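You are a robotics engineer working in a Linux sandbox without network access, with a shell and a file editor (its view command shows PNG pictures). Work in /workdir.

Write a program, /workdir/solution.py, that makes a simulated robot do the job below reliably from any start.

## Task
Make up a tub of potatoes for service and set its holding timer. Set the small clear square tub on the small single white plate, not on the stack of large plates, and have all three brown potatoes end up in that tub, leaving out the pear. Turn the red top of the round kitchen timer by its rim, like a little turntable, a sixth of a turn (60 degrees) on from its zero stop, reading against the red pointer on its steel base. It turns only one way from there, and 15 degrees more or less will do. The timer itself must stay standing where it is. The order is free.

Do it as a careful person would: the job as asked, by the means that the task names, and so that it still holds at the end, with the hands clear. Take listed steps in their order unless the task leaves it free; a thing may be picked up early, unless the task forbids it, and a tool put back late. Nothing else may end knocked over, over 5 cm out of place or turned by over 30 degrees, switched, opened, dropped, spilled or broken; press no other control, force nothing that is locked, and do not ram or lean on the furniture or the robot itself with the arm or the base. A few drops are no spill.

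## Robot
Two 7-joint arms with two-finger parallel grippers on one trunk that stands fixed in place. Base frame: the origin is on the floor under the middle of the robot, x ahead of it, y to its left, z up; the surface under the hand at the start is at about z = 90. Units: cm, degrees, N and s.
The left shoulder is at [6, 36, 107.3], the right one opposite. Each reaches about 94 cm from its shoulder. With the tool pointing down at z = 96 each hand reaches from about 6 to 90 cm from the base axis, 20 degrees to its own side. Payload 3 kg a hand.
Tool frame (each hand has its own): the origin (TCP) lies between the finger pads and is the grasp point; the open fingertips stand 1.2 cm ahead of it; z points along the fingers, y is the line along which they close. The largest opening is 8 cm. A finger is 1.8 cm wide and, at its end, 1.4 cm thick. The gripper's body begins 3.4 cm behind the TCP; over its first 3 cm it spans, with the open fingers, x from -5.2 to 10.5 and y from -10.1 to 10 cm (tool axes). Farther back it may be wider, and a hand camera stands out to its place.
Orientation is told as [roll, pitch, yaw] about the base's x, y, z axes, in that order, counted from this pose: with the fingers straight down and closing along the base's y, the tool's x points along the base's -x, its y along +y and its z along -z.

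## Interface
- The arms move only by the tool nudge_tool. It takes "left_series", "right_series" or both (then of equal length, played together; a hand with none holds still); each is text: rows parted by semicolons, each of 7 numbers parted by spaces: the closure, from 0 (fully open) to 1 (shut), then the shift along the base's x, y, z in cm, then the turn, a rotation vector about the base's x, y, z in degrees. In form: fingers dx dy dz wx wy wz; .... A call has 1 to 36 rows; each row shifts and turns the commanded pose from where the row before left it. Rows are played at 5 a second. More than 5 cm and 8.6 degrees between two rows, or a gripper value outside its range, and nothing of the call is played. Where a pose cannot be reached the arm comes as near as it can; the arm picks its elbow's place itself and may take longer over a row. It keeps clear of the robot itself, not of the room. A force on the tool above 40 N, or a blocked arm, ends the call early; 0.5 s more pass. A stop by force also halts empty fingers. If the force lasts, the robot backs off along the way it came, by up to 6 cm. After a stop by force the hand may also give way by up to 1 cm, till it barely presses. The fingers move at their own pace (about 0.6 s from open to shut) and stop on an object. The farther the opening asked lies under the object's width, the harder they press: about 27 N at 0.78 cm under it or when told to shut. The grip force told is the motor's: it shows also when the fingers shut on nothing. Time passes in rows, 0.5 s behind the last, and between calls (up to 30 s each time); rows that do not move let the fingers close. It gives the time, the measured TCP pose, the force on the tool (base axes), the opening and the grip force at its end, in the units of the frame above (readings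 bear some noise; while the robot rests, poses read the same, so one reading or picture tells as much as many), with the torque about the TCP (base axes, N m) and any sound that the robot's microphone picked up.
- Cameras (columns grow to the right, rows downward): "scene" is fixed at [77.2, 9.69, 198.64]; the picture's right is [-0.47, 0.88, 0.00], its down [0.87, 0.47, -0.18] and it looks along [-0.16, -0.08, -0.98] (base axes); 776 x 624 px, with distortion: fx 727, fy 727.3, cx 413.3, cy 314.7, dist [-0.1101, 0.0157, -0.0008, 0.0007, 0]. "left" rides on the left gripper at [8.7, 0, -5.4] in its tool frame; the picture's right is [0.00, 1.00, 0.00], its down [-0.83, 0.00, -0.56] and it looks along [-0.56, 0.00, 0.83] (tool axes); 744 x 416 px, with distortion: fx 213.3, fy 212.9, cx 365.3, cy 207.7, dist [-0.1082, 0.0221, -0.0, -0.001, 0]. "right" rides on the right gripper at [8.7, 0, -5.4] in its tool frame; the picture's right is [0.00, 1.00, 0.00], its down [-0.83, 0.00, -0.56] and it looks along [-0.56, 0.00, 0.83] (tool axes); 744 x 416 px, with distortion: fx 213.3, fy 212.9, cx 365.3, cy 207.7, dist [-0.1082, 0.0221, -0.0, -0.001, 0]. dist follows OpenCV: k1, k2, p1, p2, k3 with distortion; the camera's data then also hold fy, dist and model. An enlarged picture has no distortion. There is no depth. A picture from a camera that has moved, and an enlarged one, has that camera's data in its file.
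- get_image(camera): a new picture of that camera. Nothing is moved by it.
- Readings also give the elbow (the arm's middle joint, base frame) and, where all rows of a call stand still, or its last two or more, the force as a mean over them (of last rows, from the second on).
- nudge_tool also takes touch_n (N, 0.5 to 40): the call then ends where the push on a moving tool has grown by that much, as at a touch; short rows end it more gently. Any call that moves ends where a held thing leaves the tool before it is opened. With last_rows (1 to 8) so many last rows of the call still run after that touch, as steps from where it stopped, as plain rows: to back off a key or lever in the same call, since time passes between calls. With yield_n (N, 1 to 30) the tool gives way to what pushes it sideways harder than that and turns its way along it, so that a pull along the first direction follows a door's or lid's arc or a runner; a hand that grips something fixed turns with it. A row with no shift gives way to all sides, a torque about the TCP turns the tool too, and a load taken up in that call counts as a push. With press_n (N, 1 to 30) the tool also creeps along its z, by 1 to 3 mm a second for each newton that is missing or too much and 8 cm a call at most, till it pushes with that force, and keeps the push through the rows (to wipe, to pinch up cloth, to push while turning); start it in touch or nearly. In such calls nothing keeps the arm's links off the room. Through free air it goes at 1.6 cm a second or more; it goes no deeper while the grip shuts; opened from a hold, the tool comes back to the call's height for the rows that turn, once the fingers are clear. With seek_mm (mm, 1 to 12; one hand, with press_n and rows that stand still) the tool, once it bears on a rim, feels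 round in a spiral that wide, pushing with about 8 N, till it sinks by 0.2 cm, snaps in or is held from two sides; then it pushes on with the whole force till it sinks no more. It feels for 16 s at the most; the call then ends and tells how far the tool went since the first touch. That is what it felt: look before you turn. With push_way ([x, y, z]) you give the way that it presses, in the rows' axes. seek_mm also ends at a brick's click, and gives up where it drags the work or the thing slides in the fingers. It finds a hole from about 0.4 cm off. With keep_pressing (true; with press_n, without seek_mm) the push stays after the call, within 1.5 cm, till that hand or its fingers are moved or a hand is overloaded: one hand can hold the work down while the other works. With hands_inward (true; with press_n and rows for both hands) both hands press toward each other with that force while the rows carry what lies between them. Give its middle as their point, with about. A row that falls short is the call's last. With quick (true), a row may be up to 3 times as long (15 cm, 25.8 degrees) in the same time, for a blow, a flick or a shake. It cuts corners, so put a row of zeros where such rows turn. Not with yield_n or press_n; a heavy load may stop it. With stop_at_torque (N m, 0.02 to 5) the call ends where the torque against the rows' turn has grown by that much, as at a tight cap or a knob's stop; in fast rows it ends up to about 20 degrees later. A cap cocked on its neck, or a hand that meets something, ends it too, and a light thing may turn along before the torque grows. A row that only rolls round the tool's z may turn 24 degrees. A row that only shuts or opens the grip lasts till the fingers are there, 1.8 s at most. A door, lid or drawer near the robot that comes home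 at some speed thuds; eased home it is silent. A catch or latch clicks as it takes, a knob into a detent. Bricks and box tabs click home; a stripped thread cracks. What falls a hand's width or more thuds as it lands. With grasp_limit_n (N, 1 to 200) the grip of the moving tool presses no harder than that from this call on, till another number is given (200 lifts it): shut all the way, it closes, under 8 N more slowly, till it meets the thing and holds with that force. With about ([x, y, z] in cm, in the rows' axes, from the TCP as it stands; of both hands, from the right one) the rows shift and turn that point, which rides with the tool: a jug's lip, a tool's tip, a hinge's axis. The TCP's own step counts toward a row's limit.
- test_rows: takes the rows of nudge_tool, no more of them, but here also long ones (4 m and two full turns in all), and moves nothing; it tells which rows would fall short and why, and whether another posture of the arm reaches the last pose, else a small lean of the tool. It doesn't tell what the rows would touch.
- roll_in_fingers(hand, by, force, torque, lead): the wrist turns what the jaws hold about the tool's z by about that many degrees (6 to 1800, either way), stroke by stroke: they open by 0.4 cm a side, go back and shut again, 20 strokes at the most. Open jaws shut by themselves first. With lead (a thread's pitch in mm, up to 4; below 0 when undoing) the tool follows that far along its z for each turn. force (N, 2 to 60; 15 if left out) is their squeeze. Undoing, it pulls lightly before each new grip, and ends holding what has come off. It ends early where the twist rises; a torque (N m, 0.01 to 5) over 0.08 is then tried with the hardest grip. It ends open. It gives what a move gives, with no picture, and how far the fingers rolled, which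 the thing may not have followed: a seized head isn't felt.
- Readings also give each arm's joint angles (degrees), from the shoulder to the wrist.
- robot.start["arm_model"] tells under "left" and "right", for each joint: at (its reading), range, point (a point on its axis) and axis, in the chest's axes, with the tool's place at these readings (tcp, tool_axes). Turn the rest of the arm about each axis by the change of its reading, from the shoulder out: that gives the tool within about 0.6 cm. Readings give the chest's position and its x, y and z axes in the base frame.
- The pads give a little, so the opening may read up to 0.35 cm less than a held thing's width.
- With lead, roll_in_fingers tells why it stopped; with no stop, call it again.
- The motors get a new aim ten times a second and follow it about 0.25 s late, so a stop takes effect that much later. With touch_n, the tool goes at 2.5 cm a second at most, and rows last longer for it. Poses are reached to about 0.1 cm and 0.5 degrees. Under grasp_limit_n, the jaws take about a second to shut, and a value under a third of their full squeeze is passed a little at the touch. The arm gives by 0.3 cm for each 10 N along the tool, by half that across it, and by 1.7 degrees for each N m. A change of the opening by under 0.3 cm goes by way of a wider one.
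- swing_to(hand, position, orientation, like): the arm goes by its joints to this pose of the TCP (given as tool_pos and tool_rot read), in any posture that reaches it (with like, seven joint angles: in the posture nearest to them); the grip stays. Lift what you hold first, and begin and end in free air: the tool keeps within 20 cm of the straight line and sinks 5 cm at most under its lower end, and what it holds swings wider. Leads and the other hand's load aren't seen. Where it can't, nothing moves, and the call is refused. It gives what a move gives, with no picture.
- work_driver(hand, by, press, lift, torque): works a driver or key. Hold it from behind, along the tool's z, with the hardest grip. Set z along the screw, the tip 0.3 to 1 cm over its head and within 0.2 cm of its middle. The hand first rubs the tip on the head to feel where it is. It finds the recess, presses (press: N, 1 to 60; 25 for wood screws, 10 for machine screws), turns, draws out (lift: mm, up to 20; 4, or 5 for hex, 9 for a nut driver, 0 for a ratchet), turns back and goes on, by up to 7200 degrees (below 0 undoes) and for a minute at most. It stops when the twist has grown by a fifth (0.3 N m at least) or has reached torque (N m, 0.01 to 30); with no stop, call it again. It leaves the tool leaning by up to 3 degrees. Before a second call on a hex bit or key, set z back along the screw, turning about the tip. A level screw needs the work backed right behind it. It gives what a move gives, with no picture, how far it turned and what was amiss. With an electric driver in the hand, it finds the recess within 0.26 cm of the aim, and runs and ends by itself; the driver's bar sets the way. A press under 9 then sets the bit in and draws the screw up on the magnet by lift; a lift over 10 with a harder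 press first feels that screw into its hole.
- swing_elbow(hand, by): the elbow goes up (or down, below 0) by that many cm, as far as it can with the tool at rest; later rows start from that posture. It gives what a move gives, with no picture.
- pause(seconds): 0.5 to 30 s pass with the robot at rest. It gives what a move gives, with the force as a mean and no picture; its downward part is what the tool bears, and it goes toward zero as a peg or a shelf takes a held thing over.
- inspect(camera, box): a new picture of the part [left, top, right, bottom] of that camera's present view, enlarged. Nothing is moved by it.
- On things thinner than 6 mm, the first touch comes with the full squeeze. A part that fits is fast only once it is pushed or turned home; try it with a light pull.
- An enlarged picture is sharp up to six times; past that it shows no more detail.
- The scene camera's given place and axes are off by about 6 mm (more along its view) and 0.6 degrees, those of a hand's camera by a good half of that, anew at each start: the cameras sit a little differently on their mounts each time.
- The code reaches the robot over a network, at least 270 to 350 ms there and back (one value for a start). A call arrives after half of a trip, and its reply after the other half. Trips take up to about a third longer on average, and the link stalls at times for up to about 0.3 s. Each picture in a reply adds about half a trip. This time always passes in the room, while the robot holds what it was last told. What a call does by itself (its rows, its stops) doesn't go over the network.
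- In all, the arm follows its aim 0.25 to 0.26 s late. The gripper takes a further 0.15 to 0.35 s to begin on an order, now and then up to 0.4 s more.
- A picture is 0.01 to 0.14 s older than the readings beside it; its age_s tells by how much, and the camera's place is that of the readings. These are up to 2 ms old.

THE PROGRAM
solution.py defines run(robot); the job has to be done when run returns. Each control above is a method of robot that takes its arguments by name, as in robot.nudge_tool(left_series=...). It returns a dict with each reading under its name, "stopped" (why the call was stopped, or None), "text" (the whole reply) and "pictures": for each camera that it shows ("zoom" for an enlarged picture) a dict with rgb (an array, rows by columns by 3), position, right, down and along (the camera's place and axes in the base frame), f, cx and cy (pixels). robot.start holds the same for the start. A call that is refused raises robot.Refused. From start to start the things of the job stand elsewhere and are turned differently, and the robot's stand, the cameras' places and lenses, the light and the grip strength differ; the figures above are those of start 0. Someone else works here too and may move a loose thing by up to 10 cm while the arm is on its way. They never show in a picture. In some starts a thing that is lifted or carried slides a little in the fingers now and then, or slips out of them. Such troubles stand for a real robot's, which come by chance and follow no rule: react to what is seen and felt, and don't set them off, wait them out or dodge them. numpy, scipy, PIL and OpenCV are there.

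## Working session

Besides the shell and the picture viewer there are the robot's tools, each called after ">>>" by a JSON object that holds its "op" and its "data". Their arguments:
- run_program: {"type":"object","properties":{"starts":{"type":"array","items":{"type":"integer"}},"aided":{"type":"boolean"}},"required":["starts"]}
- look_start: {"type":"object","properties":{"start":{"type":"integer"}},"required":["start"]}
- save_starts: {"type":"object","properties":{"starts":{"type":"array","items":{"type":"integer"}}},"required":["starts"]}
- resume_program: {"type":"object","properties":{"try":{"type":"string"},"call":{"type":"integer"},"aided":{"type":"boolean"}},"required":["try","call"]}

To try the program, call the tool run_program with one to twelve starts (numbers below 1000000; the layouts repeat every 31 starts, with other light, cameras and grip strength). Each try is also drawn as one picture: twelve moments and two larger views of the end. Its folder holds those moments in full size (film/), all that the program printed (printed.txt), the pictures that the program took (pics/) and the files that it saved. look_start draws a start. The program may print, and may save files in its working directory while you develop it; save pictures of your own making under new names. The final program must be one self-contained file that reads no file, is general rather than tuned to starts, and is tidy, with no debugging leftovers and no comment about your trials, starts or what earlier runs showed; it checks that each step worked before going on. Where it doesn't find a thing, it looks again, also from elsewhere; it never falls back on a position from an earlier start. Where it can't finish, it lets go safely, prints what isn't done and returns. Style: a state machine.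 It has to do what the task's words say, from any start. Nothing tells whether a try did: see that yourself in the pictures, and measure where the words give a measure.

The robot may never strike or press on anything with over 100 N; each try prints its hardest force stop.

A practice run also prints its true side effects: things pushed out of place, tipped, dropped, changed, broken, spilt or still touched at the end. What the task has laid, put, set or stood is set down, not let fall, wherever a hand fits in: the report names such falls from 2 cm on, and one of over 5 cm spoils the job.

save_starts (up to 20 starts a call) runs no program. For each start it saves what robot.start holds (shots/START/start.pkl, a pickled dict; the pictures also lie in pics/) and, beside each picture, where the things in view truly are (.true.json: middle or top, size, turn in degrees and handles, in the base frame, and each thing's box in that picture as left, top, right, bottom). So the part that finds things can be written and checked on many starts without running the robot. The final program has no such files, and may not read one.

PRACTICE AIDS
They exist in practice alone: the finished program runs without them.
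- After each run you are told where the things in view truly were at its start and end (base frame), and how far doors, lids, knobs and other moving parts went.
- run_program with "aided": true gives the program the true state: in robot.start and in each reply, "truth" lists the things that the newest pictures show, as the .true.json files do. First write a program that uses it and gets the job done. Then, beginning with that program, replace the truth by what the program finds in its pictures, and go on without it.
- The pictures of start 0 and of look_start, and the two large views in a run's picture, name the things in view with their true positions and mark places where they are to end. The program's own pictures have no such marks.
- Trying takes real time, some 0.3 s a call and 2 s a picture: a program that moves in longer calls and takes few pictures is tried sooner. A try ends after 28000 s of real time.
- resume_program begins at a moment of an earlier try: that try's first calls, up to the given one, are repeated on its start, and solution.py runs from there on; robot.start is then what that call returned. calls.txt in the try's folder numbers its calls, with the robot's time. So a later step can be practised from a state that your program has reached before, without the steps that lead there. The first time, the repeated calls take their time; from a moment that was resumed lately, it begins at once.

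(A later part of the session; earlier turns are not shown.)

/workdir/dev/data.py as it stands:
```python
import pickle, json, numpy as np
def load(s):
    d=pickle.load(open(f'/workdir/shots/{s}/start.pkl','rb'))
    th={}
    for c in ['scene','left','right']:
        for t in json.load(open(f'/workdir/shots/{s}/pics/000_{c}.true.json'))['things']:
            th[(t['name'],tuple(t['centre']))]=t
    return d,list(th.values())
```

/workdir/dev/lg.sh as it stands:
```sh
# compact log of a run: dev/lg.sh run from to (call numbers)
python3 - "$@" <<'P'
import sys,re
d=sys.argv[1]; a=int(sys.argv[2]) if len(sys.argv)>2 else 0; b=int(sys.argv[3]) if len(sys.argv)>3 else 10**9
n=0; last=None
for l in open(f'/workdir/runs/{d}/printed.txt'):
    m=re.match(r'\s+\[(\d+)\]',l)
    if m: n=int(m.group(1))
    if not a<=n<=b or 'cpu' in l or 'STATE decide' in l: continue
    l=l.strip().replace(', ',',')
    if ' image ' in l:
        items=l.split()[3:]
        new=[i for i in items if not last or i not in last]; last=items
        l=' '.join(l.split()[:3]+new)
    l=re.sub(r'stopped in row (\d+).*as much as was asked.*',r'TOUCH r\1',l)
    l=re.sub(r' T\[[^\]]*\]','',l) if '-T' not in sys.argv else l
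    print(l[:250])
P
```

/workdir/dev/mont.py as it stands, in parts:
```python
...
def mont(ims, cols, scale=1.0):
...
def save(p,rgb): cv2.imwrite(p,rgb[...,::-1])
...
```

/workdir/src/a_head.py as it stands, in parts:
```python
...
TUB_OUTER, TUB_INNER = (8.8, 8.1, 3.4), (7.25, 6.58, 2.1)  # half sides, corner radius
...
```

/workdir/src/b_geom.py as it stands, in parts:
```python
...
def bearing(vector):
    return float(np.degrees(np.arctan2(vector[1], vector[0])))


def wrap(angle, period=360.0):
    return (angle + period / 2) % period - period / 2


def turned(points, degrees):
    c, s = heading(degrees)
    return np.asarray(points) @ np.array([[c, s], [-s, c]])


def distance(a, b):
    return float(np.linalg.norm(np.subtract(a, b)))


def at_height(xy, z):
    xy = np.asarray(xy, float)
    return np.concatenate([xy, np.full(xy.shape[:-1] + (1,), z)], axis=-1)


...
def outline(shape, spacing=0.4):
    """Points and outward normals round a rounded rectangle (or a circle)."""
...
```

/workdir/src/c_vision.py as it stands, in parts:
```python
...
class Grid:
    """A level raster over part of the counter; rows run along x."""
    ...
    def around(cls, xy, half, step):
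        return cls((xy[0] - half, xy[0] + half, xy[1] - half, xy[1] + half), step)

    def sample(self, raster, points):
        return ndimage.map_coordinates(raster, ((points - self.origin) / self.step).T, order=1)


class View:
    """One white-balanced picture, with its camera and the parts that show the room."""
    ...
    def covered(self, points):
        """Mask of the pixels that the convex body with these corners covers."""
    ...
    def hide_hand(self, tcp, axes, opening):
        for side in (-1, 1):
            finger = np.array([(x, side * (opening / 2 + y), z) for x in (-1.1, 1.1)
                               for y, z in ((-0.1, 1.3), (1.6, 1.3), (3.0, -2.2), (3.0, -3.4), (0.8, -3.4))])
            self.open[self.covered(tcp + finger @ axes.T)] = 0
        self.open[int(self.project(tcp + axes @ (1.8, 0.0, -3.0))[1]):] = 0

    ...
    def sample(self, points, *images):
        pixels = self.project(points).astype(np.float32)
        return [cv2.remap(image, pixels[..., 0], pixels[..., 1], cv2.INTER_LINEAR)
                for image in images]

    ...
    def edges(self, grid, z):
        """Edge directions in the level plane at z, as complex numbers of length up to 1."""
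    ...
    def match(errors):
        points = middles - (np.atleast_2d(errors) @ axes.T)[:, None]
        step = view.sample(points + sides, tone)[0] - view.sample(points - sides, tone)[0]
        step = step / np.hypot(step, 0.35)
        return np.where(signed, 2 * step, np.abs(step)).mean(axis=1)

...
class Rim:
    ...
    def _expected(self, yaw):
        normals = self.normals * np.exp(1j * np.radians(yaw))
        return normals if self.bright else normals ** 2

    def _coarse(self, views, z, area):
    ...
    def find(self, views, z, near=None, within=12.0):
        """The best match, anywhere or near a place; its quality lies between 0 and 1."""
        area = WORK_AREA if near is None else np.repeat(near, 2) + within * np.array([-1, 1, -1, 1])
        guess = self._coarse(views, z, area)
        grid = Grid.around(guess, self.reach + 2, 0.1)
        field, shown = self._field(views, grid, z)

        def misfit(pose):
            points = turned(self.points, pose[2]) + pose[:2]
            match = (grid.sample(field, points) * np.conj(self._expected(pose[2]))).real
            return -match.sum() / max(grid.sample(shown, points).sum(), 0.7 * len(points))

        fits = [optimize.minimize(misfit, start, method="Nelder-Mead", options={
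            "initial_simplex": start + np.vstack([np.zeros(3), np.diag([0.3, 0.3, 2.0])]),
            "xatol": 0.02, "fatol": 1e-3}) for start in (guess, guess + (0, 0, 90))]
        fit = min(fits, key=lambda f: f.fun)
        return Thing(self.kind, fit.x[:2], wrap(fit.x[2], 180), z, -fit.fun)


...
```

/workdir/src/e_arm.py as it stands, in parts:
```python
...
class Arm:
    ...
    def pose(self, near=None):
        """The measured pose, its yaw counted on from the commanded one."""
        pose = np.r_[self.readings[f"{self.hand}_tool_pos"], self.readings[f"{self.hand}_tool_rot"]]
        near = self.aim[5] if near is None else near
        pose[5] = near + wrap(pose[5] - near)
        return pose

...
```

```bash
cd /workdir && dev/lg.sh 007_start2 130 215 | cut -c1-200; python3 -c "
import sys; sys.path.insert(0,'dev')
from data import load
s,t=load(0); import pprint; pprint.pprint(s['arm_model'],width=200)"
```

```text
[130] t317.8 r [57.02,-19.94,120.09] [0.1,-0.1,0.1] F[0.5,0.4,0.6] w7.94
[131] t320.0 l [56.99,21.94,120.05] [0.1,0.1,-0.2] F[-0.7,-0.1,0.1] w7.97
[132] image right tub[68.5,-25.3,96.2]y-178.0t3 plate[68.8,-25.7,91.0]y-179.0t0 potato[67.0,-23.8,94.3]y-120.0t3 potato[69.3,-24.8,98.8]y-119.0t6 potato[72.0,-27.1,94.5]y-115.0t83 dial[56.6,14.1,94.8]
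[133] image left
[134] t327.0 r [63.93,-34.0,117.0] [0.1,0.1,0.2] F[-0.2,0.3,-0.3] w7.94
[135] t329.2 l [65.94,7.99,116.98] [0.1,0.1,-0.2] F[-0.3,0.0,0.3] w7.97
[136] image right
[137] image left
[138] t336.0 l [51.92,37.98,117.18] [-0.1,0.0,-0.2] F[-0.7,0.3,-0.9] w7.97
[139] t339.3 r [64.01,-1.98,116.95] [-0.1,0.0,0.2] F[-0.2,-0.3,0.8] w7.94
[140] image right
[141] image left
STATE read_scale | loaded 1 | plate(68.6,-25.9,-89,q0.73) tub(68.7,-25.4,-2,q0.60) timer(56.4,13.9,-174,q0.99) pear(64.4,36.5,-140,q0.74)
[142] t347.0 r [49.78,-38.1,121.95] [0.1,-0.1,0.2] F[0.5,-0.3,0.6] w7.94
[143] t350.5 l [53.29,13.83,103.58] [0.0,0.0,-0.2] F[-0.5,0.5,0.2] w7.97
[144] image left
[146] t353.6 l [53.24,13.87,107.48] [0.0,0.0,-0.2] F[-0.1,-1.1,0.6] w7.97
[147] t357.1 l [54.8,11.43,103.48] [-0.1,-0.2,59.6] F[0.1,-0.4,0.1] w7.97
[148] image left
[150] t360.3 l [54.77,11.32,107.5] [-0.1,-0.3,59.6] F[0.5,-0.8,0.1] w7.97
[151] t366.0 l [55.95,16.75,103.51] [-0.1,0.0,-80.1] F[-0.1,-0.3,0.3] w7.97
[152] image left
[154] t369.3 l [55.86,16.81,107.52] [-0.1,0.0,-80.0] F[-0.7,0.3,0.9] w7.97
[155] t373.4 l [59.19,15.05,103.44] [0.0,0.0,-160.2] F[0.5,-0.1,-0.2] w7.97
[156] image left
Setback: the timer's pointer was not seen
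STATE recover | loaded 1 | plate(68.6,-25.9,-89,q0.73) tub(68.7,-25.4,-2,q0.60) timer(56.4,14.1,-155,q0.96) pear(64.4,36.5,-140,q0.74)
[158] t376.6 l [59.16,15.05,108.12] [0.0,0.1,-160.2] F[0.6,-0.1,0.1] w7.97
STATE survey | loaded 1 |
[159] t382.3 l [56.83,22.03,120.05] [0.0,0.2,0.2] F[-0.2,0.6,-0.5] w7.97
[160] t384.7 r [56.88,-20.03,120.06] [0.0,0.1,0.2] F[-0.1,-0.4,0.4] w7.94
[161] image right
[162] image left
[163] t391.6 r [63.93,-34.12,116.94] [0.1,0.1,0.2] F[-0.5,-0.7,-0.5] w7.94
[164] t394.6 l [65.78,8.09,116.99] [0.0,0.2,0.0] F[-0.5,0.3,-0.7] w7.97
[165] image right
[166] image left
[167] t400.8 l [52.0,38.07,116.95] [-0.1,0.1,-0.2] F[0.5,0.0,0.0] w7.97
[168] t404.2 r [63.91,-2.04,116.85] [0.0,0.0,0.2] F[0.8,0.6,0.3] w7.94
[169] image right
[170] image left
STATE read_scale | loaded 1 | plate(68.7,-25.8,-89,q0.75) tub(68.5,-25.6,4,q0.60) timer(56.5,13.9,170,q0.99) pear(64.4,36.5,-139,q0.74)
[171] t411.8 r [49.96,-38.1,121.88] [0.1,0.0,0.2] F[-0.3,-1.6,0.3] w7.94
[172] t415.4 l [53.39,14.05,103.62] [0.0,0.1,-0.1] F[-1.1,0.2,0.6] w7.97
[173] image left
[175] t418.6 l [53.27,14.16,107.42] [0.0,0.1,-0.1] F[0.9,-0.9,0.8] w7.97
[176] t422.0 l [54.77,11.55,103.38] [-0.1,-0.2,59.7] F[-0.2,-0.3,0.0] w7.97
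[177] image left
[179] t425.2 l [54.87,11.55,107.42] [-0.1,-0.2,59.7] F[0.0,0.0,-0.5] w7.97
[180] t431.0 l [55.82,16.99,103.56] [0.1,0.1,-80.0] F[0.1,0.2,-0.2] w7.97
[181] image left
[183] t434.2 l [55.75,16.91,107.44] [0.2,0.0,-80.0] F[-0.9,-0.7,0.0] w7.97
[184] t438.2 l [59.16,15.27,103.33] [-0.2,0.1,-160.1] F[0.4,0.6,0.6] w7.97
[185] image left
Setback: the timer's pointer was not seen
STATE recover | loaded 1 | plate(68.7,-25.8,-89,q0.75) tub(68.5,-25.6,4,q0.60) timer(56.5,14.1,-154,q0.97) pear(64.4,36.5,-139,q0.74)
[187] t441.4 l [59.14,15.29,107.82] [-0.2,0.1,-160.0] F[-0.9,-0.5,0.3] w7.97
STATE survey | loaded 1 |
[188] t447.8 l [56.85,22.01,119.96] [0.0,0.0,-0.2] F[0.5,-0.3,0.5] w7.97
[189] t450.2 r [56.89,-20.08,119.8] [0.0,0.1,0.1] F[0.6,0.1,0.1] w7.94
[190] image right
[191] image left
[192] t457.2 r [63.87,-34.04,116.83] [0.1,0.1,0.2] F[0.2,-1.0,0.1] w7.94
[193] t459.4 l [65.8,8.1,116.77] [0.1,0.1,-0.2] F[-1.0,0.4,0.2] w7.97
[194] image right
[195] image left
[196] t466.2 l [51.75,38.21,116.83] [-0.1,0.0,-0.2] F[0.2,0.8,0.7] w7.97
[197] t469.4 r [64.09,-1.99,116.85] [0.0,0.0,0.1] F[1.0,-0.4,-0.4] w7.94
[198] image right
[199] image left
STATE read_scale | loaded 1 | plate(68.8,-25.8,-88,q0.75) tub(68.9,-25.6,3,q0.61) timer(56.5,13.9,-179,q0.99) pear(64.4,36.6,-139,q0.74)
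[200] t477.1 r [49.91,-37.97,121.84] [0.1,0.0,0.2] F[-0.3,1.1,0.4] w7.94
[201] t480.5 l [53.28,13.95,103.32] [0.0,0.1,-0.2] F[0.4,0.6,-0.1] w7.97
[202] image left
[204] t483.7 l [53.29,13.95,107.28] [0.0,0.0,-0.2] F[-0.3,-0.9,0.1] w7.97
[205] t487.2 l [54.69,11.47,103.31] [0.1,0.3,59.9] F[-0.8,0.3,0.0] w7.97
[206] image left
[208] t490.6 l [54.7,11.53,107.32] [0.1,0.3,59.8] F[0.1,0.3,-0.8] w7.97
[209] t496.2 l [55.76,17.04,103.4] [0.1,-0.2,-80.1] F[0.5,-0.3,0.3] w7.97
[210] image left
[212] t499.5 l [55.74,16.9,107.32] [0.1,-0.2,-80.1] F[0.5,0.5,0.9] w7.97
[213] t503.6 l [59.03,15.21,103.43] [-0.1,0.0,-160.1] F[0.2,0.2,0.3] w7.97
[214] image left
Setback: the timer's pointer was not seen
STATE recover | loaded 1 | plate(68.8,-25.8,-88,q0.75) tub(68.9,-25.6,3,q0.61) timer(56.4,14.1,-154,q0.96) pear(64.4,36.6,-139,q0.74)
{'left': {'at': [0.12, -19.48, 5.33, 109.25, 1.77, 90.16, 5.12],
          'axis': [[0.0, 0.0, -1.0], [0.002, 1.0, 0.0], [0.3335, -0.0007, -0.9428], [0.0896, 0.9955, 0.031], [-0.996, 0.0898, -0.0027], [0.0898, 0.996, 0.0001], [0.0002, -0.0001, 1.0]],
          'point': [[6.0, 36.0, 0.0], [6.0, 36.0, 0.0], [-4.54, 36.02, 29.79], [3.21, 35.24, 32.53], [41.41, 31.54, 40.88], [41.41, 31.54, 40.88], [50.17, 30.75, 30.18]],
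          'range': [[-164.0, 164.0], [-99.0, 99.0], [-164.0, 164.0], [6.0, 174.0], [-164.0, 164.0], [-33.0, 179.0], [-209.0, 119.0]],
          'slides': [False, False, False, False, False, False, False],
          'tcp': [50.17, 30.75, 20.18],
          'tool_axes': [[-1.0, 0.0004, 0.0002], [0.0004, 1.0, 0.0001], [-0.0002, 0.0001, -1.0]]},
 'right': {'at': [21.6, -3.08, 5.19, 95.25, 0.28, 87.81, 26.79],
           'axis': [[0.0, 0.0, 1.0], [-0.3681, 0.9298, 0.0], [-0.05, -0.0198, 0.9986], [-0.4506, 0.8927, -0.0049], [0.8922, 0.4501, -0.038], [-0.4504, 0.8928, 0.0], [0.0001, 0.0, -1.0]],
           'point': [[6.0, -36.0, 0.0], [6.0, -36.0, 0.0], [4.42, -36.63, 31.55], [11.77, -32.91, 32.0], [46.3, -15.45, 38.78], [46.3, -15.45, 38.78], [54.15, -11.49, 28.08]],
           'range': [[-164.0, 164.0], [-99.0, 99.0], [-164.0, 164.0], [6.0, 174.0], [-164.0, 164.0], [-33.0, 179.0], [-209.0, 119.0]],
           'slides': [False, False, False, False, False, False, False],
           'tcp': [54.15, -11.49, 18.08],
           'tool_axes': [[-1.0, 0.0003, -0.0001], [0.0003, 1.0, 0.0], [0.0001, 0.0, -1.0]]}}
```

```bash
cd /workdir && python3 - <<'E'
import pickle,glob
for d in ('007_start22','007_start1','007_start5'):
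    print(d)
    fs=sorted(glob.glob(f'runs/{d}/img*.pkl'))
    last=None
    for f in fs:
        r=pickle.load(open(f,'rb'))
        cam=list(r['pictures'])[0]
        if cam=='zoom': continue
        j=r[cam+'_joint angles']
        if abs(j[0])>45 or abs(j[2])>45 or d=='007_start5': print(f[-7:-4],cam,r[cam+'_tool_pos'],r[cam+'_tool_rot'],j,r[cam+'_elbow'])
E
```

```text
007_start22Traceback (most recent call last):
  File "<stdin>", line 10, in <module>
KeyError: 'right_joint angles'
```

```bash
cd /workdir && python3 - <<'E'
import pickle,glob
r=pickle.load(open('runs/007_start22/img023.pkl','rb'))
print(r.keys()); print(r['text'])
E
```

```text
dict_keys(['stopped', 'text', 'taken', 'truth', 'pictures'])
taken
```

```bash
cd /workdir && head -c 1500 runs/007_start22/calls.txt; ls runs/007_start22/pics | head; du -sh runs; df -h /workdir | tail -1; python3 - <<'E'
import pickle,glob
r=pickle.load(open('runs/007_start22/img023.pkl','rb'))
print({k:v for k,v in r['pictures']['right'].items() if k!='rgb'}); print(r['truth'])
import sys; sys.path.insert(0,'dev')
from data import load
s,t=load(0); print(s.keys())
E
```

```text
1 2.6 s nudge_tool
2 4.2 s nudge_tool
3 4.5 s get_image
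4 5.2 s get_image
5 10.0 s nudge_tool
6 12.6 s nudge_tool
7 12.9 s get_image
8 15.8 s nudge_tool
9 17.5 s nudge_tool
10 20.7 s nudge_tool
11 22.7 s nudge_tool
12 27.3 s nudge_tool
13 27.6 s get_image
14 30.2 s nudge_tool
15 32.1 s nudge_tool
16 33.9 s nudge_tool
17 35.3 s nudge_tool
18 37.2 s nudge_tool
19 38.8 s nudge_tool
20 39.1 s get_image
21 42.6 s nudge_tool
22 44.8 s nudge_tool
23 45.1 s get_image
24 45.7 s get_image
25 52.8 s nudge_tool
26 55.6 s nudge_tool
27 55.9 s get_image
28 59.8 s nudge_tool
29 62.0 s nudge_tool
30 62.3 s get_image
31 62.9 s get_image
32 70.2 s nudge_tool
33 73.1 s nudge_tool
34 73.4 s get_image
35 77.3 s nudge_tool
36 79.5 s nudge_tool
37 79.9 s get_image
38 80.5 s get_image
39 87.3 s nudge_tool
40 90.2 s nudge_tool
41 90.5 s get_image
42 94.3 s nudge_tool
43 96.6 s nudge_tool
44 96.9 s get_image
45 97.5 s get_image
46 104.5 s nudge_tool
47 107.3 s nudge_tool
48 107.6 s get_image
49 110.6 s nudge_tool
50 113.5 s nudge_tool
51 113.8 s get_image
52 114.4 s get_image
53 121.4 s nudge_tool
54 124.2 s nudge_tool
55 124.5 s get_image
56 127.9 s nudge_tool
57 130.7 s nudge_tool
58 131.0 s get_image
59 131.7 s get_image
60 143.1 s nudge_tool
61 146.9 s nudge_tool
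62 147.2 s get_image
63 150.4 s nudge_tool
64 153.9 s nudge_tool
65 155.3 s nudge_tool
66 156.5 s nudge_tool
67 159.6 s nudge_tool
68 162.0 s nudge_tool
69 162.3 s get_image
70 162.9 s get_image
71 174.1 s nudge_tool
72 177.9 s nudge_tool000_left.json
000_left.png
000_right.json
000_right.png
000_scene.json
000_scene.png
003_right.json
003_right.png
004_left.json
004_left.png
787M	runs
/dev/vda        252G  2.3G   79G   3% /
{'position': array([ 48.2 , -19.97, 125.34]), 'right': array([0.0049, 1.    , 0.0012]), 'down': array([ 0.8265, -0.0048,  0.5629]), 'along': array([ 0.5629, -0.0019, -0.8265]), 'f': 213.3, 'cx': 365.3, 'cy': 207.7, 'fy': 212.9, 'dist': array([-0.1082,  0.0221, -0.    , -0.001 ,  0.    ]), 'model': 'radial', 'age_s': 0.04}
[{'name': 'clear tub', 'centre': [73.9, -31.1, 96.2], 'size': [17.6, 16.2, 10.0], 'yaw': 180.0, 'tilt': 0, 'foot_top_z': [91.1, 101.3]}, {'name': 'side plate', 'centre': [74.0, -31.1, 91.0], 'size': [20.0, 19.7, 2.0], 'yaw': 179.0, 'tilt': 0, 'foot_top_z': [90.0, 92.0]}, {'name': 'potato', 'centre': [80.6, 5.3, 92.6], 'size': [9.1, 6.6, 5.3], 'yaw': -176.0, 'tilt': 0, 'foot_top_z': [90.0, 95.3]}, {'name': 'potato', 'centre': [68.0, 20.0, 92.6], 'size': [9.1, 6.5, 5.3], 'yaw': 180.0, 'tilt': 0, 'foot_top_z': [90.0, 95.3]}, {'name': 'potato', 'centre': [82.0, 22.0, 92.6], 'size': [9.2, 6.4, 5.2], 'yaw': 180.0, 'tilt': 0, 'foot_top_z': [90.0, 95.2]}, {'name': 'dial', 'centre': [70.4, 10.2, 94.8], 'moves': 'turns', 'axis': [0.0, 0.0, -1.0], 'pivot': [70.4, 10.2, 93.9], 'now': 0.0, 'shut_open': [0.0, 355.0]}, {'name': 'pear', 'centre': [70.0, 32.0, 94.9], 'size': [6.9, 6.8, 9.7], 'yaw': 180.0, 'tilt': 0, 'foot_top_z': [90.0, 99.7]}, {'name': 'kitchen timer', 'centre': [70.4, 10.2, 91.7], 'size': [6.2, 6.2, 3.4], 'yaw': 103.0, 'tilt': 0,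 'foot_top_z': [90.0, 93.4]}]
dict_keys(['stopped', 'text', 'time', 'left_tool_pos', 'left_tool_rot', 'left_force', 'left_wrist_torque', 'left_gripper_width', 'left_gripper_force', 'left_joint angles', 'left_elbow', 'right_tool_pos', 'right_tool_rot', 'right_force', 'right_wrist_torque', 'right_gripper_width', 'right_gripper_force', 'right_joint angles', 'right_elbow', 'chest position', 'chest axes', 'pictures', 'arm_model'])
```

```bash
cd /workdir && cat dev/lib.py dev/mont.py dev/data.py && cat > dev/imgs.py <<'EOF'
import pickle,glob,re,os
import numpy as np
import lib
def pose_of(pic):
    """tool pose (tcp, axes) from a hand picture"""
    C=np.array([[0,1,0],[-0.826,0,-0.5635],[-0.5635,0,0.826]])  # rows: right, down, along in tool axes
    W=np.array([pic['right'],pic['down'],pic['along']])
    axes=W.T@C
    u,_,vt=np.linalg.svd(axes); axes=u@vt
    return np.array(pic['position'])-axes@np.array([8.7,0,-5.4]),axes
_open={}
def openings(run):
    if run not in _open:
        o={}; cur={'l':8.0,'r':8.0}
        for l in open(f'/workdir/runs/{run}/printed.txt'):
            m=re.match(r'\s+\[(\d+)\] t\S+ ([lr]) .* w([\d.]+)',l)
            if m: cur[m.group(2)]=float(m.group(3))
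            m=re.match(r'\s+\[(\d+)\] image ([lr])',l)
            if m: o[int(m.group(1))]=cur[m.group(2)]
        _open[run]=o
    return _open[run]
def get(run,n):
    r=pickle.load(open(f'/workdir/runs/{run}/img{n:03d}.pkl','rb'))
    cam=list(r['pictures'])[0]; pic=r['pictures'][cam]
    if cam in('zoom','scene'): return cam,pic,r.get('truth')
    mount=pickle.load(open(f'/workdir/runs/{run}/mount.pkl','rb'))[cam]
    tcp,axes=pose_of(pic)
    v=lib.View(pic,axes@mount); v.hide_hand(tcp,axes,openings(run)[n]); v.tcp=tcp; v.axes=axes; v.opening=openings(run)[n]
    return cam,v,r.get('truth')
def named(truth,name): return [t for t in truth if t['name']==name]
def ortho(v,xy,z,half=14,step=0.07,img=None):
    g=lib.Grid.around(xy,half,step)
    im=v.sample(lib.at_height(g.xy,z),v.rgb if img is None else img)[0]
    return np.ascontiguousarray(np.clip(im,0,255).astype(np.uint8)),g
EOF
cat > dev/t6.py <<'EOF'
import sys; sys.path.insert(0,'/workdir/dev')
from imgs import *; import cv2
from mont import mont,save
ims=[];raw=[]
for run,n in [('007_start1',7),('007_start22',23),('007_start22',325),('007_start22',331),('007_start1',3),('007_start2',132)]:
    cam,v,t=get(run,n); tub=named(t,'clear tub')[0]
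    im,g=ortho(v,tub['centre'][:2],tub['centre'][2]+4.6)
    ims.append(im)
save(mont(ims,3),'/workdir/view/a.png')
EOF
python3 dev/t6.py
```

```text
import glob
exec(''.join(open(f).read() for f in sorted(glob.glob('/workdir/src/*.py'))))
R0=np.diag([-1.,1.,-1.])
def rotm(rpy): return Rotation.from_euler('xyz',rpy,degrees=True).as_matrix()@R0
def calview(d,c):
    v=View(d['pictures'][c])
    if c!='scene':
        p=np.array(d[c+'_tool_pos']); R=rotm(d[c+'_tool_rot'])
        e,q=mount_error(v,p,R,8.0); v.position=v.position+R@e; v.q=q; v.hide_hand(p,R,8.0)
    return v
import pickle, cv2, numpy as np, sys
def mont(ims, cols, scale=1.0):
    ims=[cv2.resize(i,None,fx=scale,fy=scale,interpolation=cv2.INTER_AREA if scale<1 else cv2.INTER_CUBIC) for i in ims]
    h=max(i.shape[0] for i in ims); w=max(i.shape[1] for i in ims)
    rows=(len(ims)+cols-1)//cols
    out=np.zeros((rows*h,cols*w,3),np.uint8)
    for k,i in enumerate(ims):
        if i.ndim==2: i=np.dstack([i]*3)
        out[k//cols*h:k//cols*h+i.shape[0],k%cols*w:k%cols*w+i.shape[1]]=i
    return out
def save(p,rgb): cv2.imwrite(p,rgb[...,::-1])
if __name__=='__main__':
    for n,ss in enumerate([range(0,12),range(12,24),range(24,31)]):
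        ims=[]
        for s in ss:
            d=pickle.load(open(f'shots/{s}/start.pkl','rb'))
            im=d['pictures']['scene']['rgb'].copy()
            cv2.putText(im,str(s),(10,40),0,1.3,(255,255,0),3)
            ims.append(im)
        save(f'view/scene{n}.png',mont(ims,4,0.6))
import pickle, json, numpy as np
def load(s):
    d=pickle.load(open(f'/workdir/shots/{s}/start.pkl','rb'))
    th={}
    for c in ['scene','left','right']:
        for t in json.load(open(f'/workdir/shots/{s}/pics/000_{c}.true.json'))['things']:
            th[(t['name'],tuple(t['centre']))]=t
    return d,list(th.values())Traceback (most recent call last):
  File "/workdir/dev/t6.py", line 9, in <module>
    save(mont(ims,3),'/workdir/view/a.png')
    ~~~~^^^^^^^^^^^^^^^^^^^^^^^^^^^^^^^^^^^
  File "/workdir/dev/mont.py", line 11, in save
    def save(p,rgb): cv2.imwrite(p,rgb[...,::-1])
                                   ~~~^^^^^^^^^^
TypeError: string indices must be integers, not 'tuple'
```

```bash
cd /workdir && sed -i "s#save(mont(ims,3),'/workdir/view/a.png')#save('/workdir/view/a.png',mont(ims,3))#" dev/t6.py && python3 dev/t6.py
```

```text
(no output)
```

View /workdir/view/a.png

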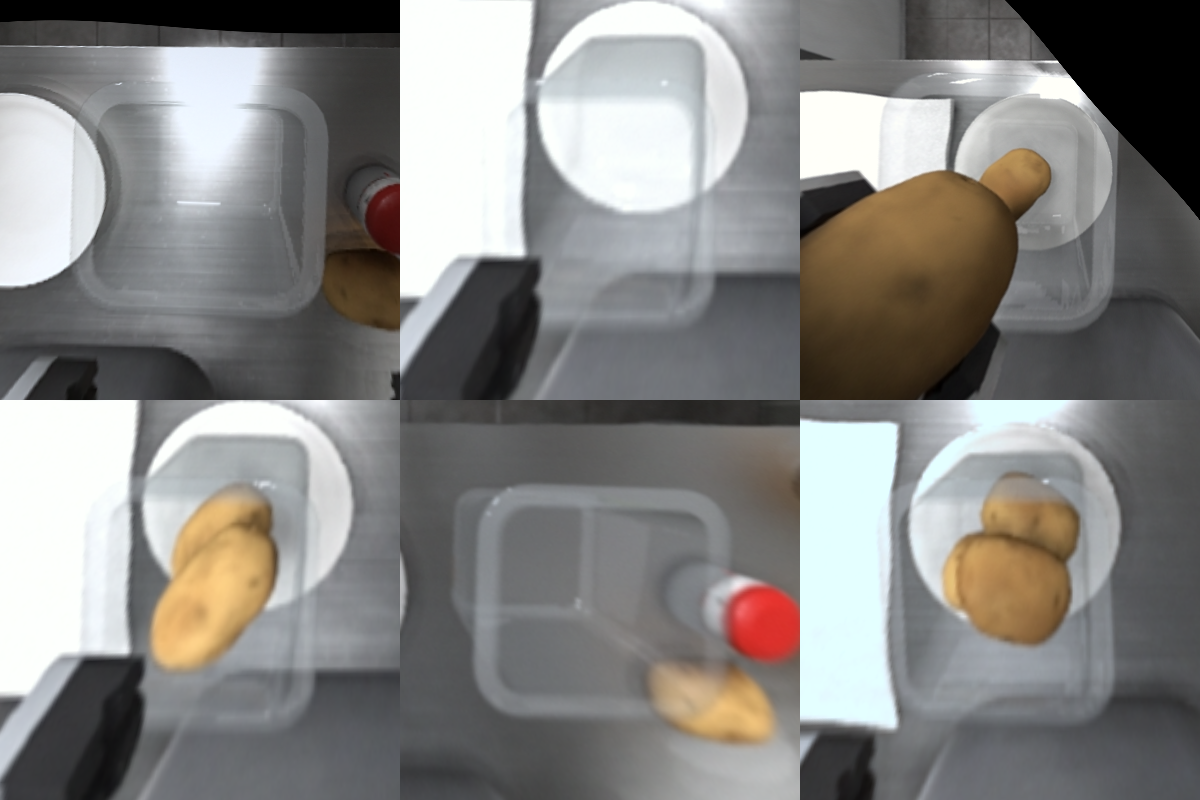

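```bash
cd /workdir && cat > dev/t6.py <<'EOF'
import sys; sys.path.insert(0,'/workdir/dev')
from imgs import *; import cv2
from mont import mont,save
ims=[]
for run,n in [('007_start1',7),('007_start22',23),('007_start22',325),('007_start22',20),('007_start1',3),('007_start2',132),('007_start3',7),('007_start5',7),('007_start6',3),('006_start0',20),('006_start0',7),('007_start2',3)]:
    cam,v,t=get(run,n); tub=named(t,'clear tub')[0]
    xy=np.array(tub['centre'][:2]); z=tub['centre'][2]+4.6
    im=np.full((300,300,3),255,np.uint8); cv2.line(im,(0,150),(300,150),(0,0,0))
    grey=v.rgb.mean(axis=2)
    for shape,sg,col in((lib.TUB_OUTER,1,(255,0,0)),(lib.TUB_INNER,-1,(0,0,255))):
        p,nr=lib.outline(shape,0.3); p=lib.turned(p,tub['yaw'])+xy; nr=lib.turned(nr,tub['yaw'])*sg
        B,o1=v.sample(lib.at_height(p+0.45*nr,z)[None],grey,v.open); F,o2=v.sample(lib.at_height(p-0.55*nr,z)[None],grey,v.open)
        for b,f,o in zip(B[0],F[0],(o1*o2)[0]):
            if o>0.99: cv2.circle(im,(int(b),int(150-2.5*(f-b))),1,col,-1)
    cv2.putText(im,f'{run[4:]} {n}',(5,290),0,0.5,(0,0,0))
    ims.append(im)
save('/workdir/view/a.png',mont(ims,4))
EOF
python3 dev/t6.py
```

```text
(no output)
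```

View /workdir/view/a.png

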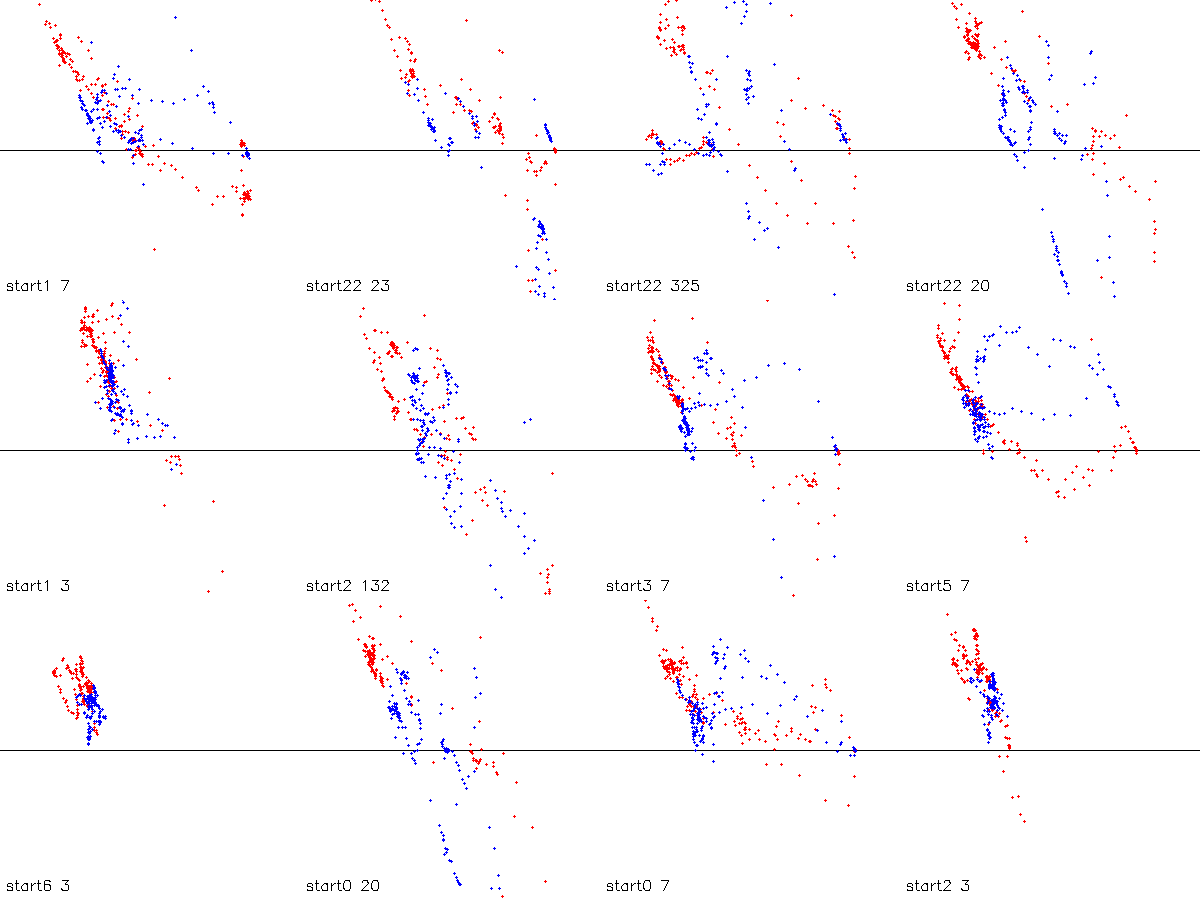

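```bash
cd /workdir && cat > dev/t7.py <<'EOF'
import sys; sys.path.insert(0,'/workdir/dev')
from imgs import *; import cv2, time
L=lib
def dataset():
    out=[]
    for run in sorted(os.listdir('/workdir/runs')):
        if not os.path.exists(f'/workdir/runs/{run}/mount.pkl'): continue
        seen=set()
        for n in openings(run):
            cam,v,t=get(run,n)
            tub=named(t or [],'clear tub')
            if not tub: continue
            tub=tub[0]
            key=(cam,tuple(np.round(v.tcp/3)),round(L.bearing(v.axes[:2,0])/30),tuple(np.round(np.array(tub['centre'])/2)),sum(L.distance(p['centre'][:2],tub['centre'][:2])<8 for p in named(t,'potato')))
            if key in seen or tub['centre'][2]>96.5: continue
            seen.add(key)
            g=L.turned(L.outline(L.TUB_OUTER,1.0)[0],tub['yaw'])+tub['centre'][:2]
            vis=v.sample(L.at_height(g,tub['centre'][2]+4.6)[None],v.open)[0].mean()
            d=L.distance(v.position[:2],tub['centre'][:2])
            if vis>0.5 and d<45: out.append((run,n,cam,round(float(vis),2),round(d),key[-1],tub))
    return out
if __name__=='__main__':
    ds=dataset(); pickle.dump(ds,open('/workdir/dev/tubs.pkl','wb')); print(len(ds))
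    from collections import Counter; print(Counter((d[2],d[4]//10,d[5]) for d in ds))
EOF
time python3 dev/t7.py
```

```text
100
Counter({('right', 2, 0): 13, ('right', 1, 0): 8, ('right', 2, 1): 8, ('right', 2, 3): 8, ('right', 0, 1): 7, ('right', 0, 2): 7, ('right', 2, 2): 7, ('right', 0, 0): 6, ('right', 0, 3): 5, ('left', 3, 3): 4, ('left', 3, 0): 3, ('left', 2, 0): 3, ('right', 1, 2): 3, ('left', 1, 0): 2, ('right', 1, 1): 2, ('left', 3, 2): 2, ('right', 1, 3): 2, ('left', 4, 0): 2, ('left', 4, 1): 2, ('left', 0, 0): 1, ('right', 3, 1): 1, ('left', 4, 2): 1, ('right', 3, 2): 1, ('right', 3, 0): 1, ('right', 3, 3): 1})
real	1m8.519s
user	1m4.951s
sys	0m3.520s
```

```bash
cd /workdir && cat > dev/t8.py <<'EOF'
import sys; sys.path.insert(0,'/workdir/dev')
from imgs import *; import cv2, time
from lib import *
ds=pickle.load(open('/workdir/dev/tubs.pkl','rb'))
views=[get(r,n)[1] for r,n,*_ in ds]
class R2(Rim):
    def __init__(s,contrast,dark,floor,inner=1.0,sharp=1):
        po,no=outline(TUB_OUTER); pi,ni=outline(TUB_INNER)
        s.points=np.vstack([po,pi]); n=np.vstack([no,-ni*inner]); s.normals=n[:,0]+1j*n[:,1]
        s.reach=np.linalg.norm(s.points,axis=1).max()+1; s.round=False; s.kind='tub'; s.contrast=contrast; s.bright=True; s.dark=dark; s.floor=floor; s.sharp=sharp
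    def _field(s,views,grid,z):
        total,weight=0,0
        for view in views:
            slope,usable=view.edges(grid,z)
            tone=view.sample(at_height(grid.xy,z),view.tone)[0]
            low=ndimage.minimum_filter(tone,int(0.6/grid.step)|1)
            usable=usable&(low<np.log(s.dark+12))
            total=total-usable*slope/np.hypot(np.abs(slope),s.contrast); weight=weight+usable
        return total/np.maximum(weight,1),(weight>0).astype(np.float32)
    def fit(s,views,z,guess):
        grid=Grid.around(guess,s.reach+2,0.1)
        field,shown=s._field(views,grid,z)
        def misfit(pose):
            points=turned(s.points,pose[2])+pose[:2]
            m=grid.sample(field,points)*np.conj(s._expected(pose[2]))
            m=m.real if s.sharp==1 else m.real*np.abs(m.real)/np.maximum(np.abs(m),1e-6)
            return -m.sum()/max(grid.sample(shown,points).sum(),s.floor*len(points))
        fits=[optimize.minimize(misfit,start,method="Nelder-Mead",options={"initial_simplex":start+np.vstack([np.zeros(3),np.diag([0.3,0.3,2.0])]),"xatol":0.02,"fatol":1e-3}) for start in (guess,guess+(0,0,90))]
        f=min(fits,key=lambda f:f.fun); return f.x,-f.fun
def ev(R,verbose=False):
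    res=[]
    for (run,n,cam,vis,d,k,tub),v in zip(ds,views):
        xy=np.array(tub['centre'][:2]); z=tub['centre'][2]+4.6
        area=np.repeat(xy,2)+12*np.array([-1,1,-1,1])
        x,q=R.fit([v],z,R._coarse([v],z,area))
        # false: areas away from the tub
        qf=0
        for a in ((50,85,xy[1]+14,xy[1]+40),(50,85,xy[1]-40,xy[1]-14)):
            qf=max(qf,R.fit([v],z,R._coarse([v],z,np.array(a)))[1])
        res.append((distance(x[:2],xy),abs(wrap(x[2]-tub['yaw'],180)),q,qf,d))
        if verbose: print(run,n,cam,vis,d,k,np.round(res[-1],2))
    r=np.array(res); near=r[:,4]<30
    print('err',np.percentile(r[near,0],[50,90,100]).round(2),'n>1',(r[near,0]>1).sum(),'yawbad',(r[near,1]>6).sum(),'q',np.percentile(r[near,2],[0,5,25,50]).round(2),'false',np.percentile(r[:,3],[50,95,100]).round(2),'far bad',(r[~near,0]>1).sum(),'of',(~near).sum(),flush=True)
if __name__=='__main__':
    for a in eval(sys.argv[1]):
        print(a,end=' '); ev(R2(*a),len(sys.argv)>2)
EOF
(time python3 dev/t8.py "[(0.07,255,0.7),(0.07,130,0.5),(0.15,130,0.5)]" > /tmp/o1 2>&1 &) ; time python3 dev/t8.py "[(0.07,160,0.6),(0.07,160,0.6,1,2),(0.04,130,0.5,1,2)]"; sleep 5; cat /tmp/o1
```

```text
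(0.07, 160, 0.6) err [ 0.18  2.99 10.56] n>1 14 yawbad 9 q [0.44 0.5  0.61 0.69] false [0.42 0.53 0.58] far bad 9 of 18
(0.07, 160, 0.6, 1, 2) err [ 0.19  3.01 10.64] n>1 13 yawbad 8 q [0.41 0.47 0.59 0.67] false [0.41 0.49 0.56] far bad 9 of 18
(0.04, 130, 0.5, 1, 2) err [ 0.22  1.21 11.43] n>1 10 yawbad 9 q [0.49 0.54 0.67 0.74] false [0.48 0.61 0.66] far bad 9 of 18
(0.07, 255, 0.7) err [0.34 4.   6.92] n>1 27 yawbad 22 q [0.33 0.38 0.45 0.59] false [0.34 0.49 0.51] far bad 6 of 18
(0.07, 130, 0.5) err [ 0.22  1.19 11.51] n>1 9 yawbad 10 q [0.48 0.54 0.67 0.73] false [0.49 0.6  0.66] far bad 7 of 18
(0.15, 130, 0.5) err [ 0.22  1.18 11.51] n>1 10 yawbad 11 q [0.43 0.5  0.61 0.68] false [0.43 0.52 0.55] far bad 8 of 18
real	7m14.392s
user	6m51.051s
sys	0m14.394s

real	7m23.637s
user	6m56.389s
sys	0m14.498s
```

```bash
cd /workdir && cat > dev/t9.py <<'EOF'
import sys; sys.path.insert(0,'/workdir/dev')
from t8 import *
from mont import mont,save
R=R2(0.07,130,0.5)
ims=[]
for (run,n,cam,vis,d,k,tub),v in zip(ds,views):
    if d>=30: continue
    xy=np.array(tub['centre'][:2]); z=tub['centre'][2]+4.6
    area=np.repeat(xy,2)+12*np.array([-1,1,-1,1])
    x,q=R.fit([v],z,R._coarse([v],z,area))
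    x2,q2=R.fit([v],z,np.r_[xy,tub['yaw']])
    if distance(x[:2],xy)>0.8 or q<0.6:
        im,g=ortho(v,xy,z,15,0.1)
        for pose,col in((x,(255,0,0)),):
            for p in (turned(R.points[::3],pose[2])+pose[:2]-g.origin)/g.step: cv2.circle(im,(int(p[1]),int(p[0])),1,col,-1)
        cv2.putText(im,f'{run[4:]} {n} q{q:.2f} t{q2:.2f}',(5,290),0,0.5,(0,255,0),1)
        ims.append(im)
print(len(ims))
save('/workdir/view/a.png',mont(ims[:24],6,0.8))
EOF
time python3 dev/t9.py
```

```text
17
real	1m2.870s
user	0m56.821s
sys	0m4.790s
```

View /workdir/view/a.png

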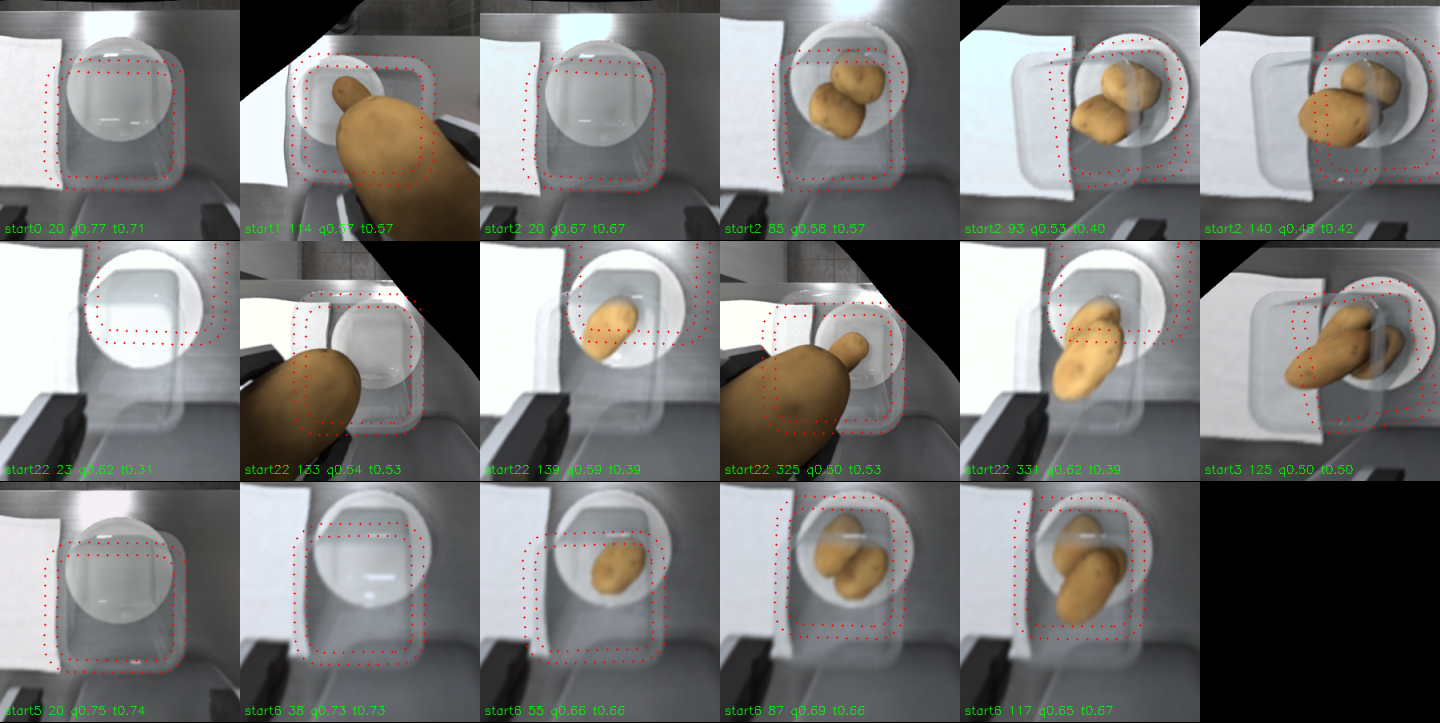

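```bash
cd /workdir && cat > dev/t8.py <<'EOF'
import sys; sys.path.insert(0,'/workdir/dev')
from imgs import *; import cv2, time
from lib import *
cv2.setNumThreads(1)
STEP=0.125
def prep(v,xy,z):
    g=Grid.around(xy,26,STEP)
    rgb,shown,chroma=v.sample(at_height(g.xy,z),v.rgb,v.open,np.ascontiguousarray(v.hsv[...,1]))
    return dict(grey=rgb.mean(axis=2).astype(np.float16),shown=shown>0.99,chroma=(chroma*255).astype(np.uint8),origin=g.origin,med=float(np.median(v.rgb.mean(axis=2)[v.open>0])))
def build():
    ds=pickle.load(open('/workdir/dev/tubs.pkl','rb')); out=[]
    for run,n,cam,vis,d,k,tub in ds:
        if d>=32: continue
        _,v,t=get(run,n); xy=np.array(tub['centre'][:2]); z=tub['centre'][2]+4.6
        if v.opening<7 and v.opening>5.6:
            pts=np.array([(x,y,zz) for x in(-5,5) for y in(-2.5,2.5) for zz in(-1,2.5)]+[(x,y,zz) for x in(-3,3) for y in(-3.6,3.6) for zz in(-2.2,3.6)])
            v.open[v.covered(v.tcp+pts@v.axes.T)]=0
        out.append(dict(prep(v,xy,z),name=f'{run[4:]} {n}',xy=xy,yaw=tub['yaw'],d=d,k=k,plate=z>100,pos=True))
        pl=named(t,'side plate')
        if pl and z<100 and distance(v.position[:2],pl[0]['centre'][:2])<30:
            out.append(dict(prep(v,pl[0]['centre'][:2],100.6),name=f'{run[4:]} {n}N',xy=np.array(pl[0]['centre'][:2]),yaw=0,d=d,k=0,plate=True,pos=False))
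    pickle.dump(out,open('/workdir/dev/orthos.pkl','wb'))
po,no=outline(TUB_OUTER); pi,ni=outline(TUB_INNER)
PTS=np.vstack([po,pi]); NRM=np.vstack([no,-ni])
def field(o,contrast=0.07,top=0.9,dark=130,bright=190,wb=0.0,blur=0.16,cmax=0.36):
    grey=o['grey'].astype(np.float32); tone=np.log(grey+12)
    b=blur/STEP
    sx=ndimage.gaussian_filter(tone,b,order=(1,0))/STEP; sy=ndimage.gaussian_filter(tone,b,order=(0,1))/STEP
    k=np.ones((7,7),np.uint8)
    usable=cv2.erode((o['shown']&(o['chroma']<cmax*255)).astype(np.uint8),k)>0
    k5=np.ones((5,5),np.uint8)
    lo=cv2.erode(grey,k5); hi=cv2.dilate(grey,k5)
    usable&=cv2.dilate(hi-lo,np.ones((3,3),np.uint8))<top
    s=(lo<dark)*1.0-wb*(lo>bright)
    w=(usable*np.abs(s)).astype(np.float32)
    m=-usable*s/np.sqrt(sx*sx+sy*sy+(contrast*np.where(s<0,0.5,1))**2)
    return np.dstack([sx*m,sy*m,w]).astype(np.float32)
def score(F,origin,poses,floor):
    poses=np.atleast_2d(poses); c,s=np.cos(np.radians(poses[:,2:3])),np.sin(np.radians(poses[:,2:3]))
    x=PTS[:,0]*c-PTS[:,1]*s+poses[:,0:1]-origin[0]; y=PTS[:,0]*s+PTS[:,1]*c+poses[:,1:2]-origin[1]
    f=cv2.remap(F,(y/STEP).astype(np.float32),(x/STEP).astype(np.float32),cv2.INTER_LINEAR)
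    m=(f[...,0]*(NRM[:,0]*c-NRM[:,1]*s)+f[...,1]*(NRM[:,0]*s+NRM[:,1]*c)).sum(axis=1)
    return m/np.maximum(f[...,2].sum(axis=1),floor*len(PTS))
TM={}
def coarse(F,origin,within):
    G=cv2.GaussianBlur(F[...,:2],(0,0),1.6)[::2,::2]; st=2*STEP; half=46
    c=G.shape[0]//2; r=int(within/st)+half; G=np.ascontiguousarray(G[c-r:c+r+1,c-r:c+r+1]); best=(-1e9,)
    for yaw in range(0,180,5):
        if yaw not in TM:
            t=np.zeros((2*half+1,2*half+1,2),np.float32); rr,cc=np.round(turned(PTS,yaw)/st).astype(int).T+half; np.add.at(t,(rr,cc),turned(NRM,yaw)); TM[yaw]=t
        sc=cv2.matchTemplate(G,TM[yaw],cv2.TM_CCORR); i,j=np.unravel_index(sc.argmax(),sc.shape)
        if sc[i,j]>best[0]: best=(sc[i,j],origin[0]+(c-r+half+i)*st,origin[1]+(c-r+half+j)*st,yaw)
    return np.array(best[1:])
CUBE=np.array(list(product(np.linspace(-1,1,5),repeat=3)))*(1,1,7)
def refine(F,origin,g,floor):
    res=[]
    for p in (g,g+(0,0,90)):
        for span in (0.6,0.25,0.1):
            ps=p+span*CUBE; sc=score(F,origin,ps,floor); p=ps[sc.argmax()]
        res.append((sc.max(),tuple(p)))
    q,p=max(res); return np.array(p),q
def ev(os_,floor=0.5,within=4,verbose=False,**kw):
    R=[]
    for o in os_:
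        F=field(o,**kw); p,q=refine(F,o['origin'],coarse(F,o['origin'],within if o['plate'] else 12),floor)
        R.append((distance(p[:2],o['xy']),abs(wrap(p[2]-o['yaw'],180)),q,o['d'],o['plate'],o['pos']))
        if verbose and o['pos'] and (R[-1][0]>0.7 or R[-1][1]>5 or q<0.55): print(o['name'],o['d'],o['k'],np.round(R[-1],2))
    R=np.array(R,float); P=R[:,5]>0; out=[]
    for nm,m in(('ctr',P&(R[:,4]==0)),('pl-near',P&(R[:,4]>0)&(R[:,3]<14)),('pl-far',P&(R[:,4]>0)&(R[:,3]>=14))):
        out.append(f"{nm} n{m.sum()} e{np.percentile(R[m,0],[50,90,100]).round(2)} bad{(R[m,0]>1).sum()}/{(R[m,1]>6).sum()} q{np.percentile(R[m,2],[0,20,50]).round(2)}")
    print(floor,kw,'\n   ',' | '.join(out),'| neg',np.percentile(R[~P,2],[50,100]).round(2),flush=True)
if __name__=='__main__':
    if sys.argv[1]=='build': build()
    else:
        os_=pickle.load(open('/workdir/dev/orthos.pkl','rb'))
        for kw in eval(sys.argv[1]): ev(os_,**kw)
EOF
time python3 dev/t8.py build; time python3 dev/t8.py "[dict(top=255),dict(top=70),dict(top=50),dict(top=60,dark=160),dict(top=60,dark=160,wb=1)]"
```

```text
real	0m20.021s
user	0m18.088s
sys	0m1.695s
Traceback (most recent call last):
  File "/workdir/dev/t8.py", line 76, in <module>
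    for kw in eval(sys.argv[1]): ev(os_,**kw)
                                 ~~^^^^^^^^^^
  File "/workdir/dev/t8.py", line 65, in ev
    F=field(o,**kw); p,q=refine(F,o['origin'],coarse(F,o['origin'],within if o['plate'] else 12),floor)
  File "/workdir/dev/t8.py", line 36, in field
    m=-usable*s/np.sqrt(sx*sx+sy*sy+(contrast*np.where(s<0,0.5,1))**2)
      ^^^^^^^
TypeError: The numpy boolean negative, the `-` operator, is not supported, use the `~` operator or the logical_not function instead.

real	0m1.365s
user	0m1.351s
sys	0m0.211s
```

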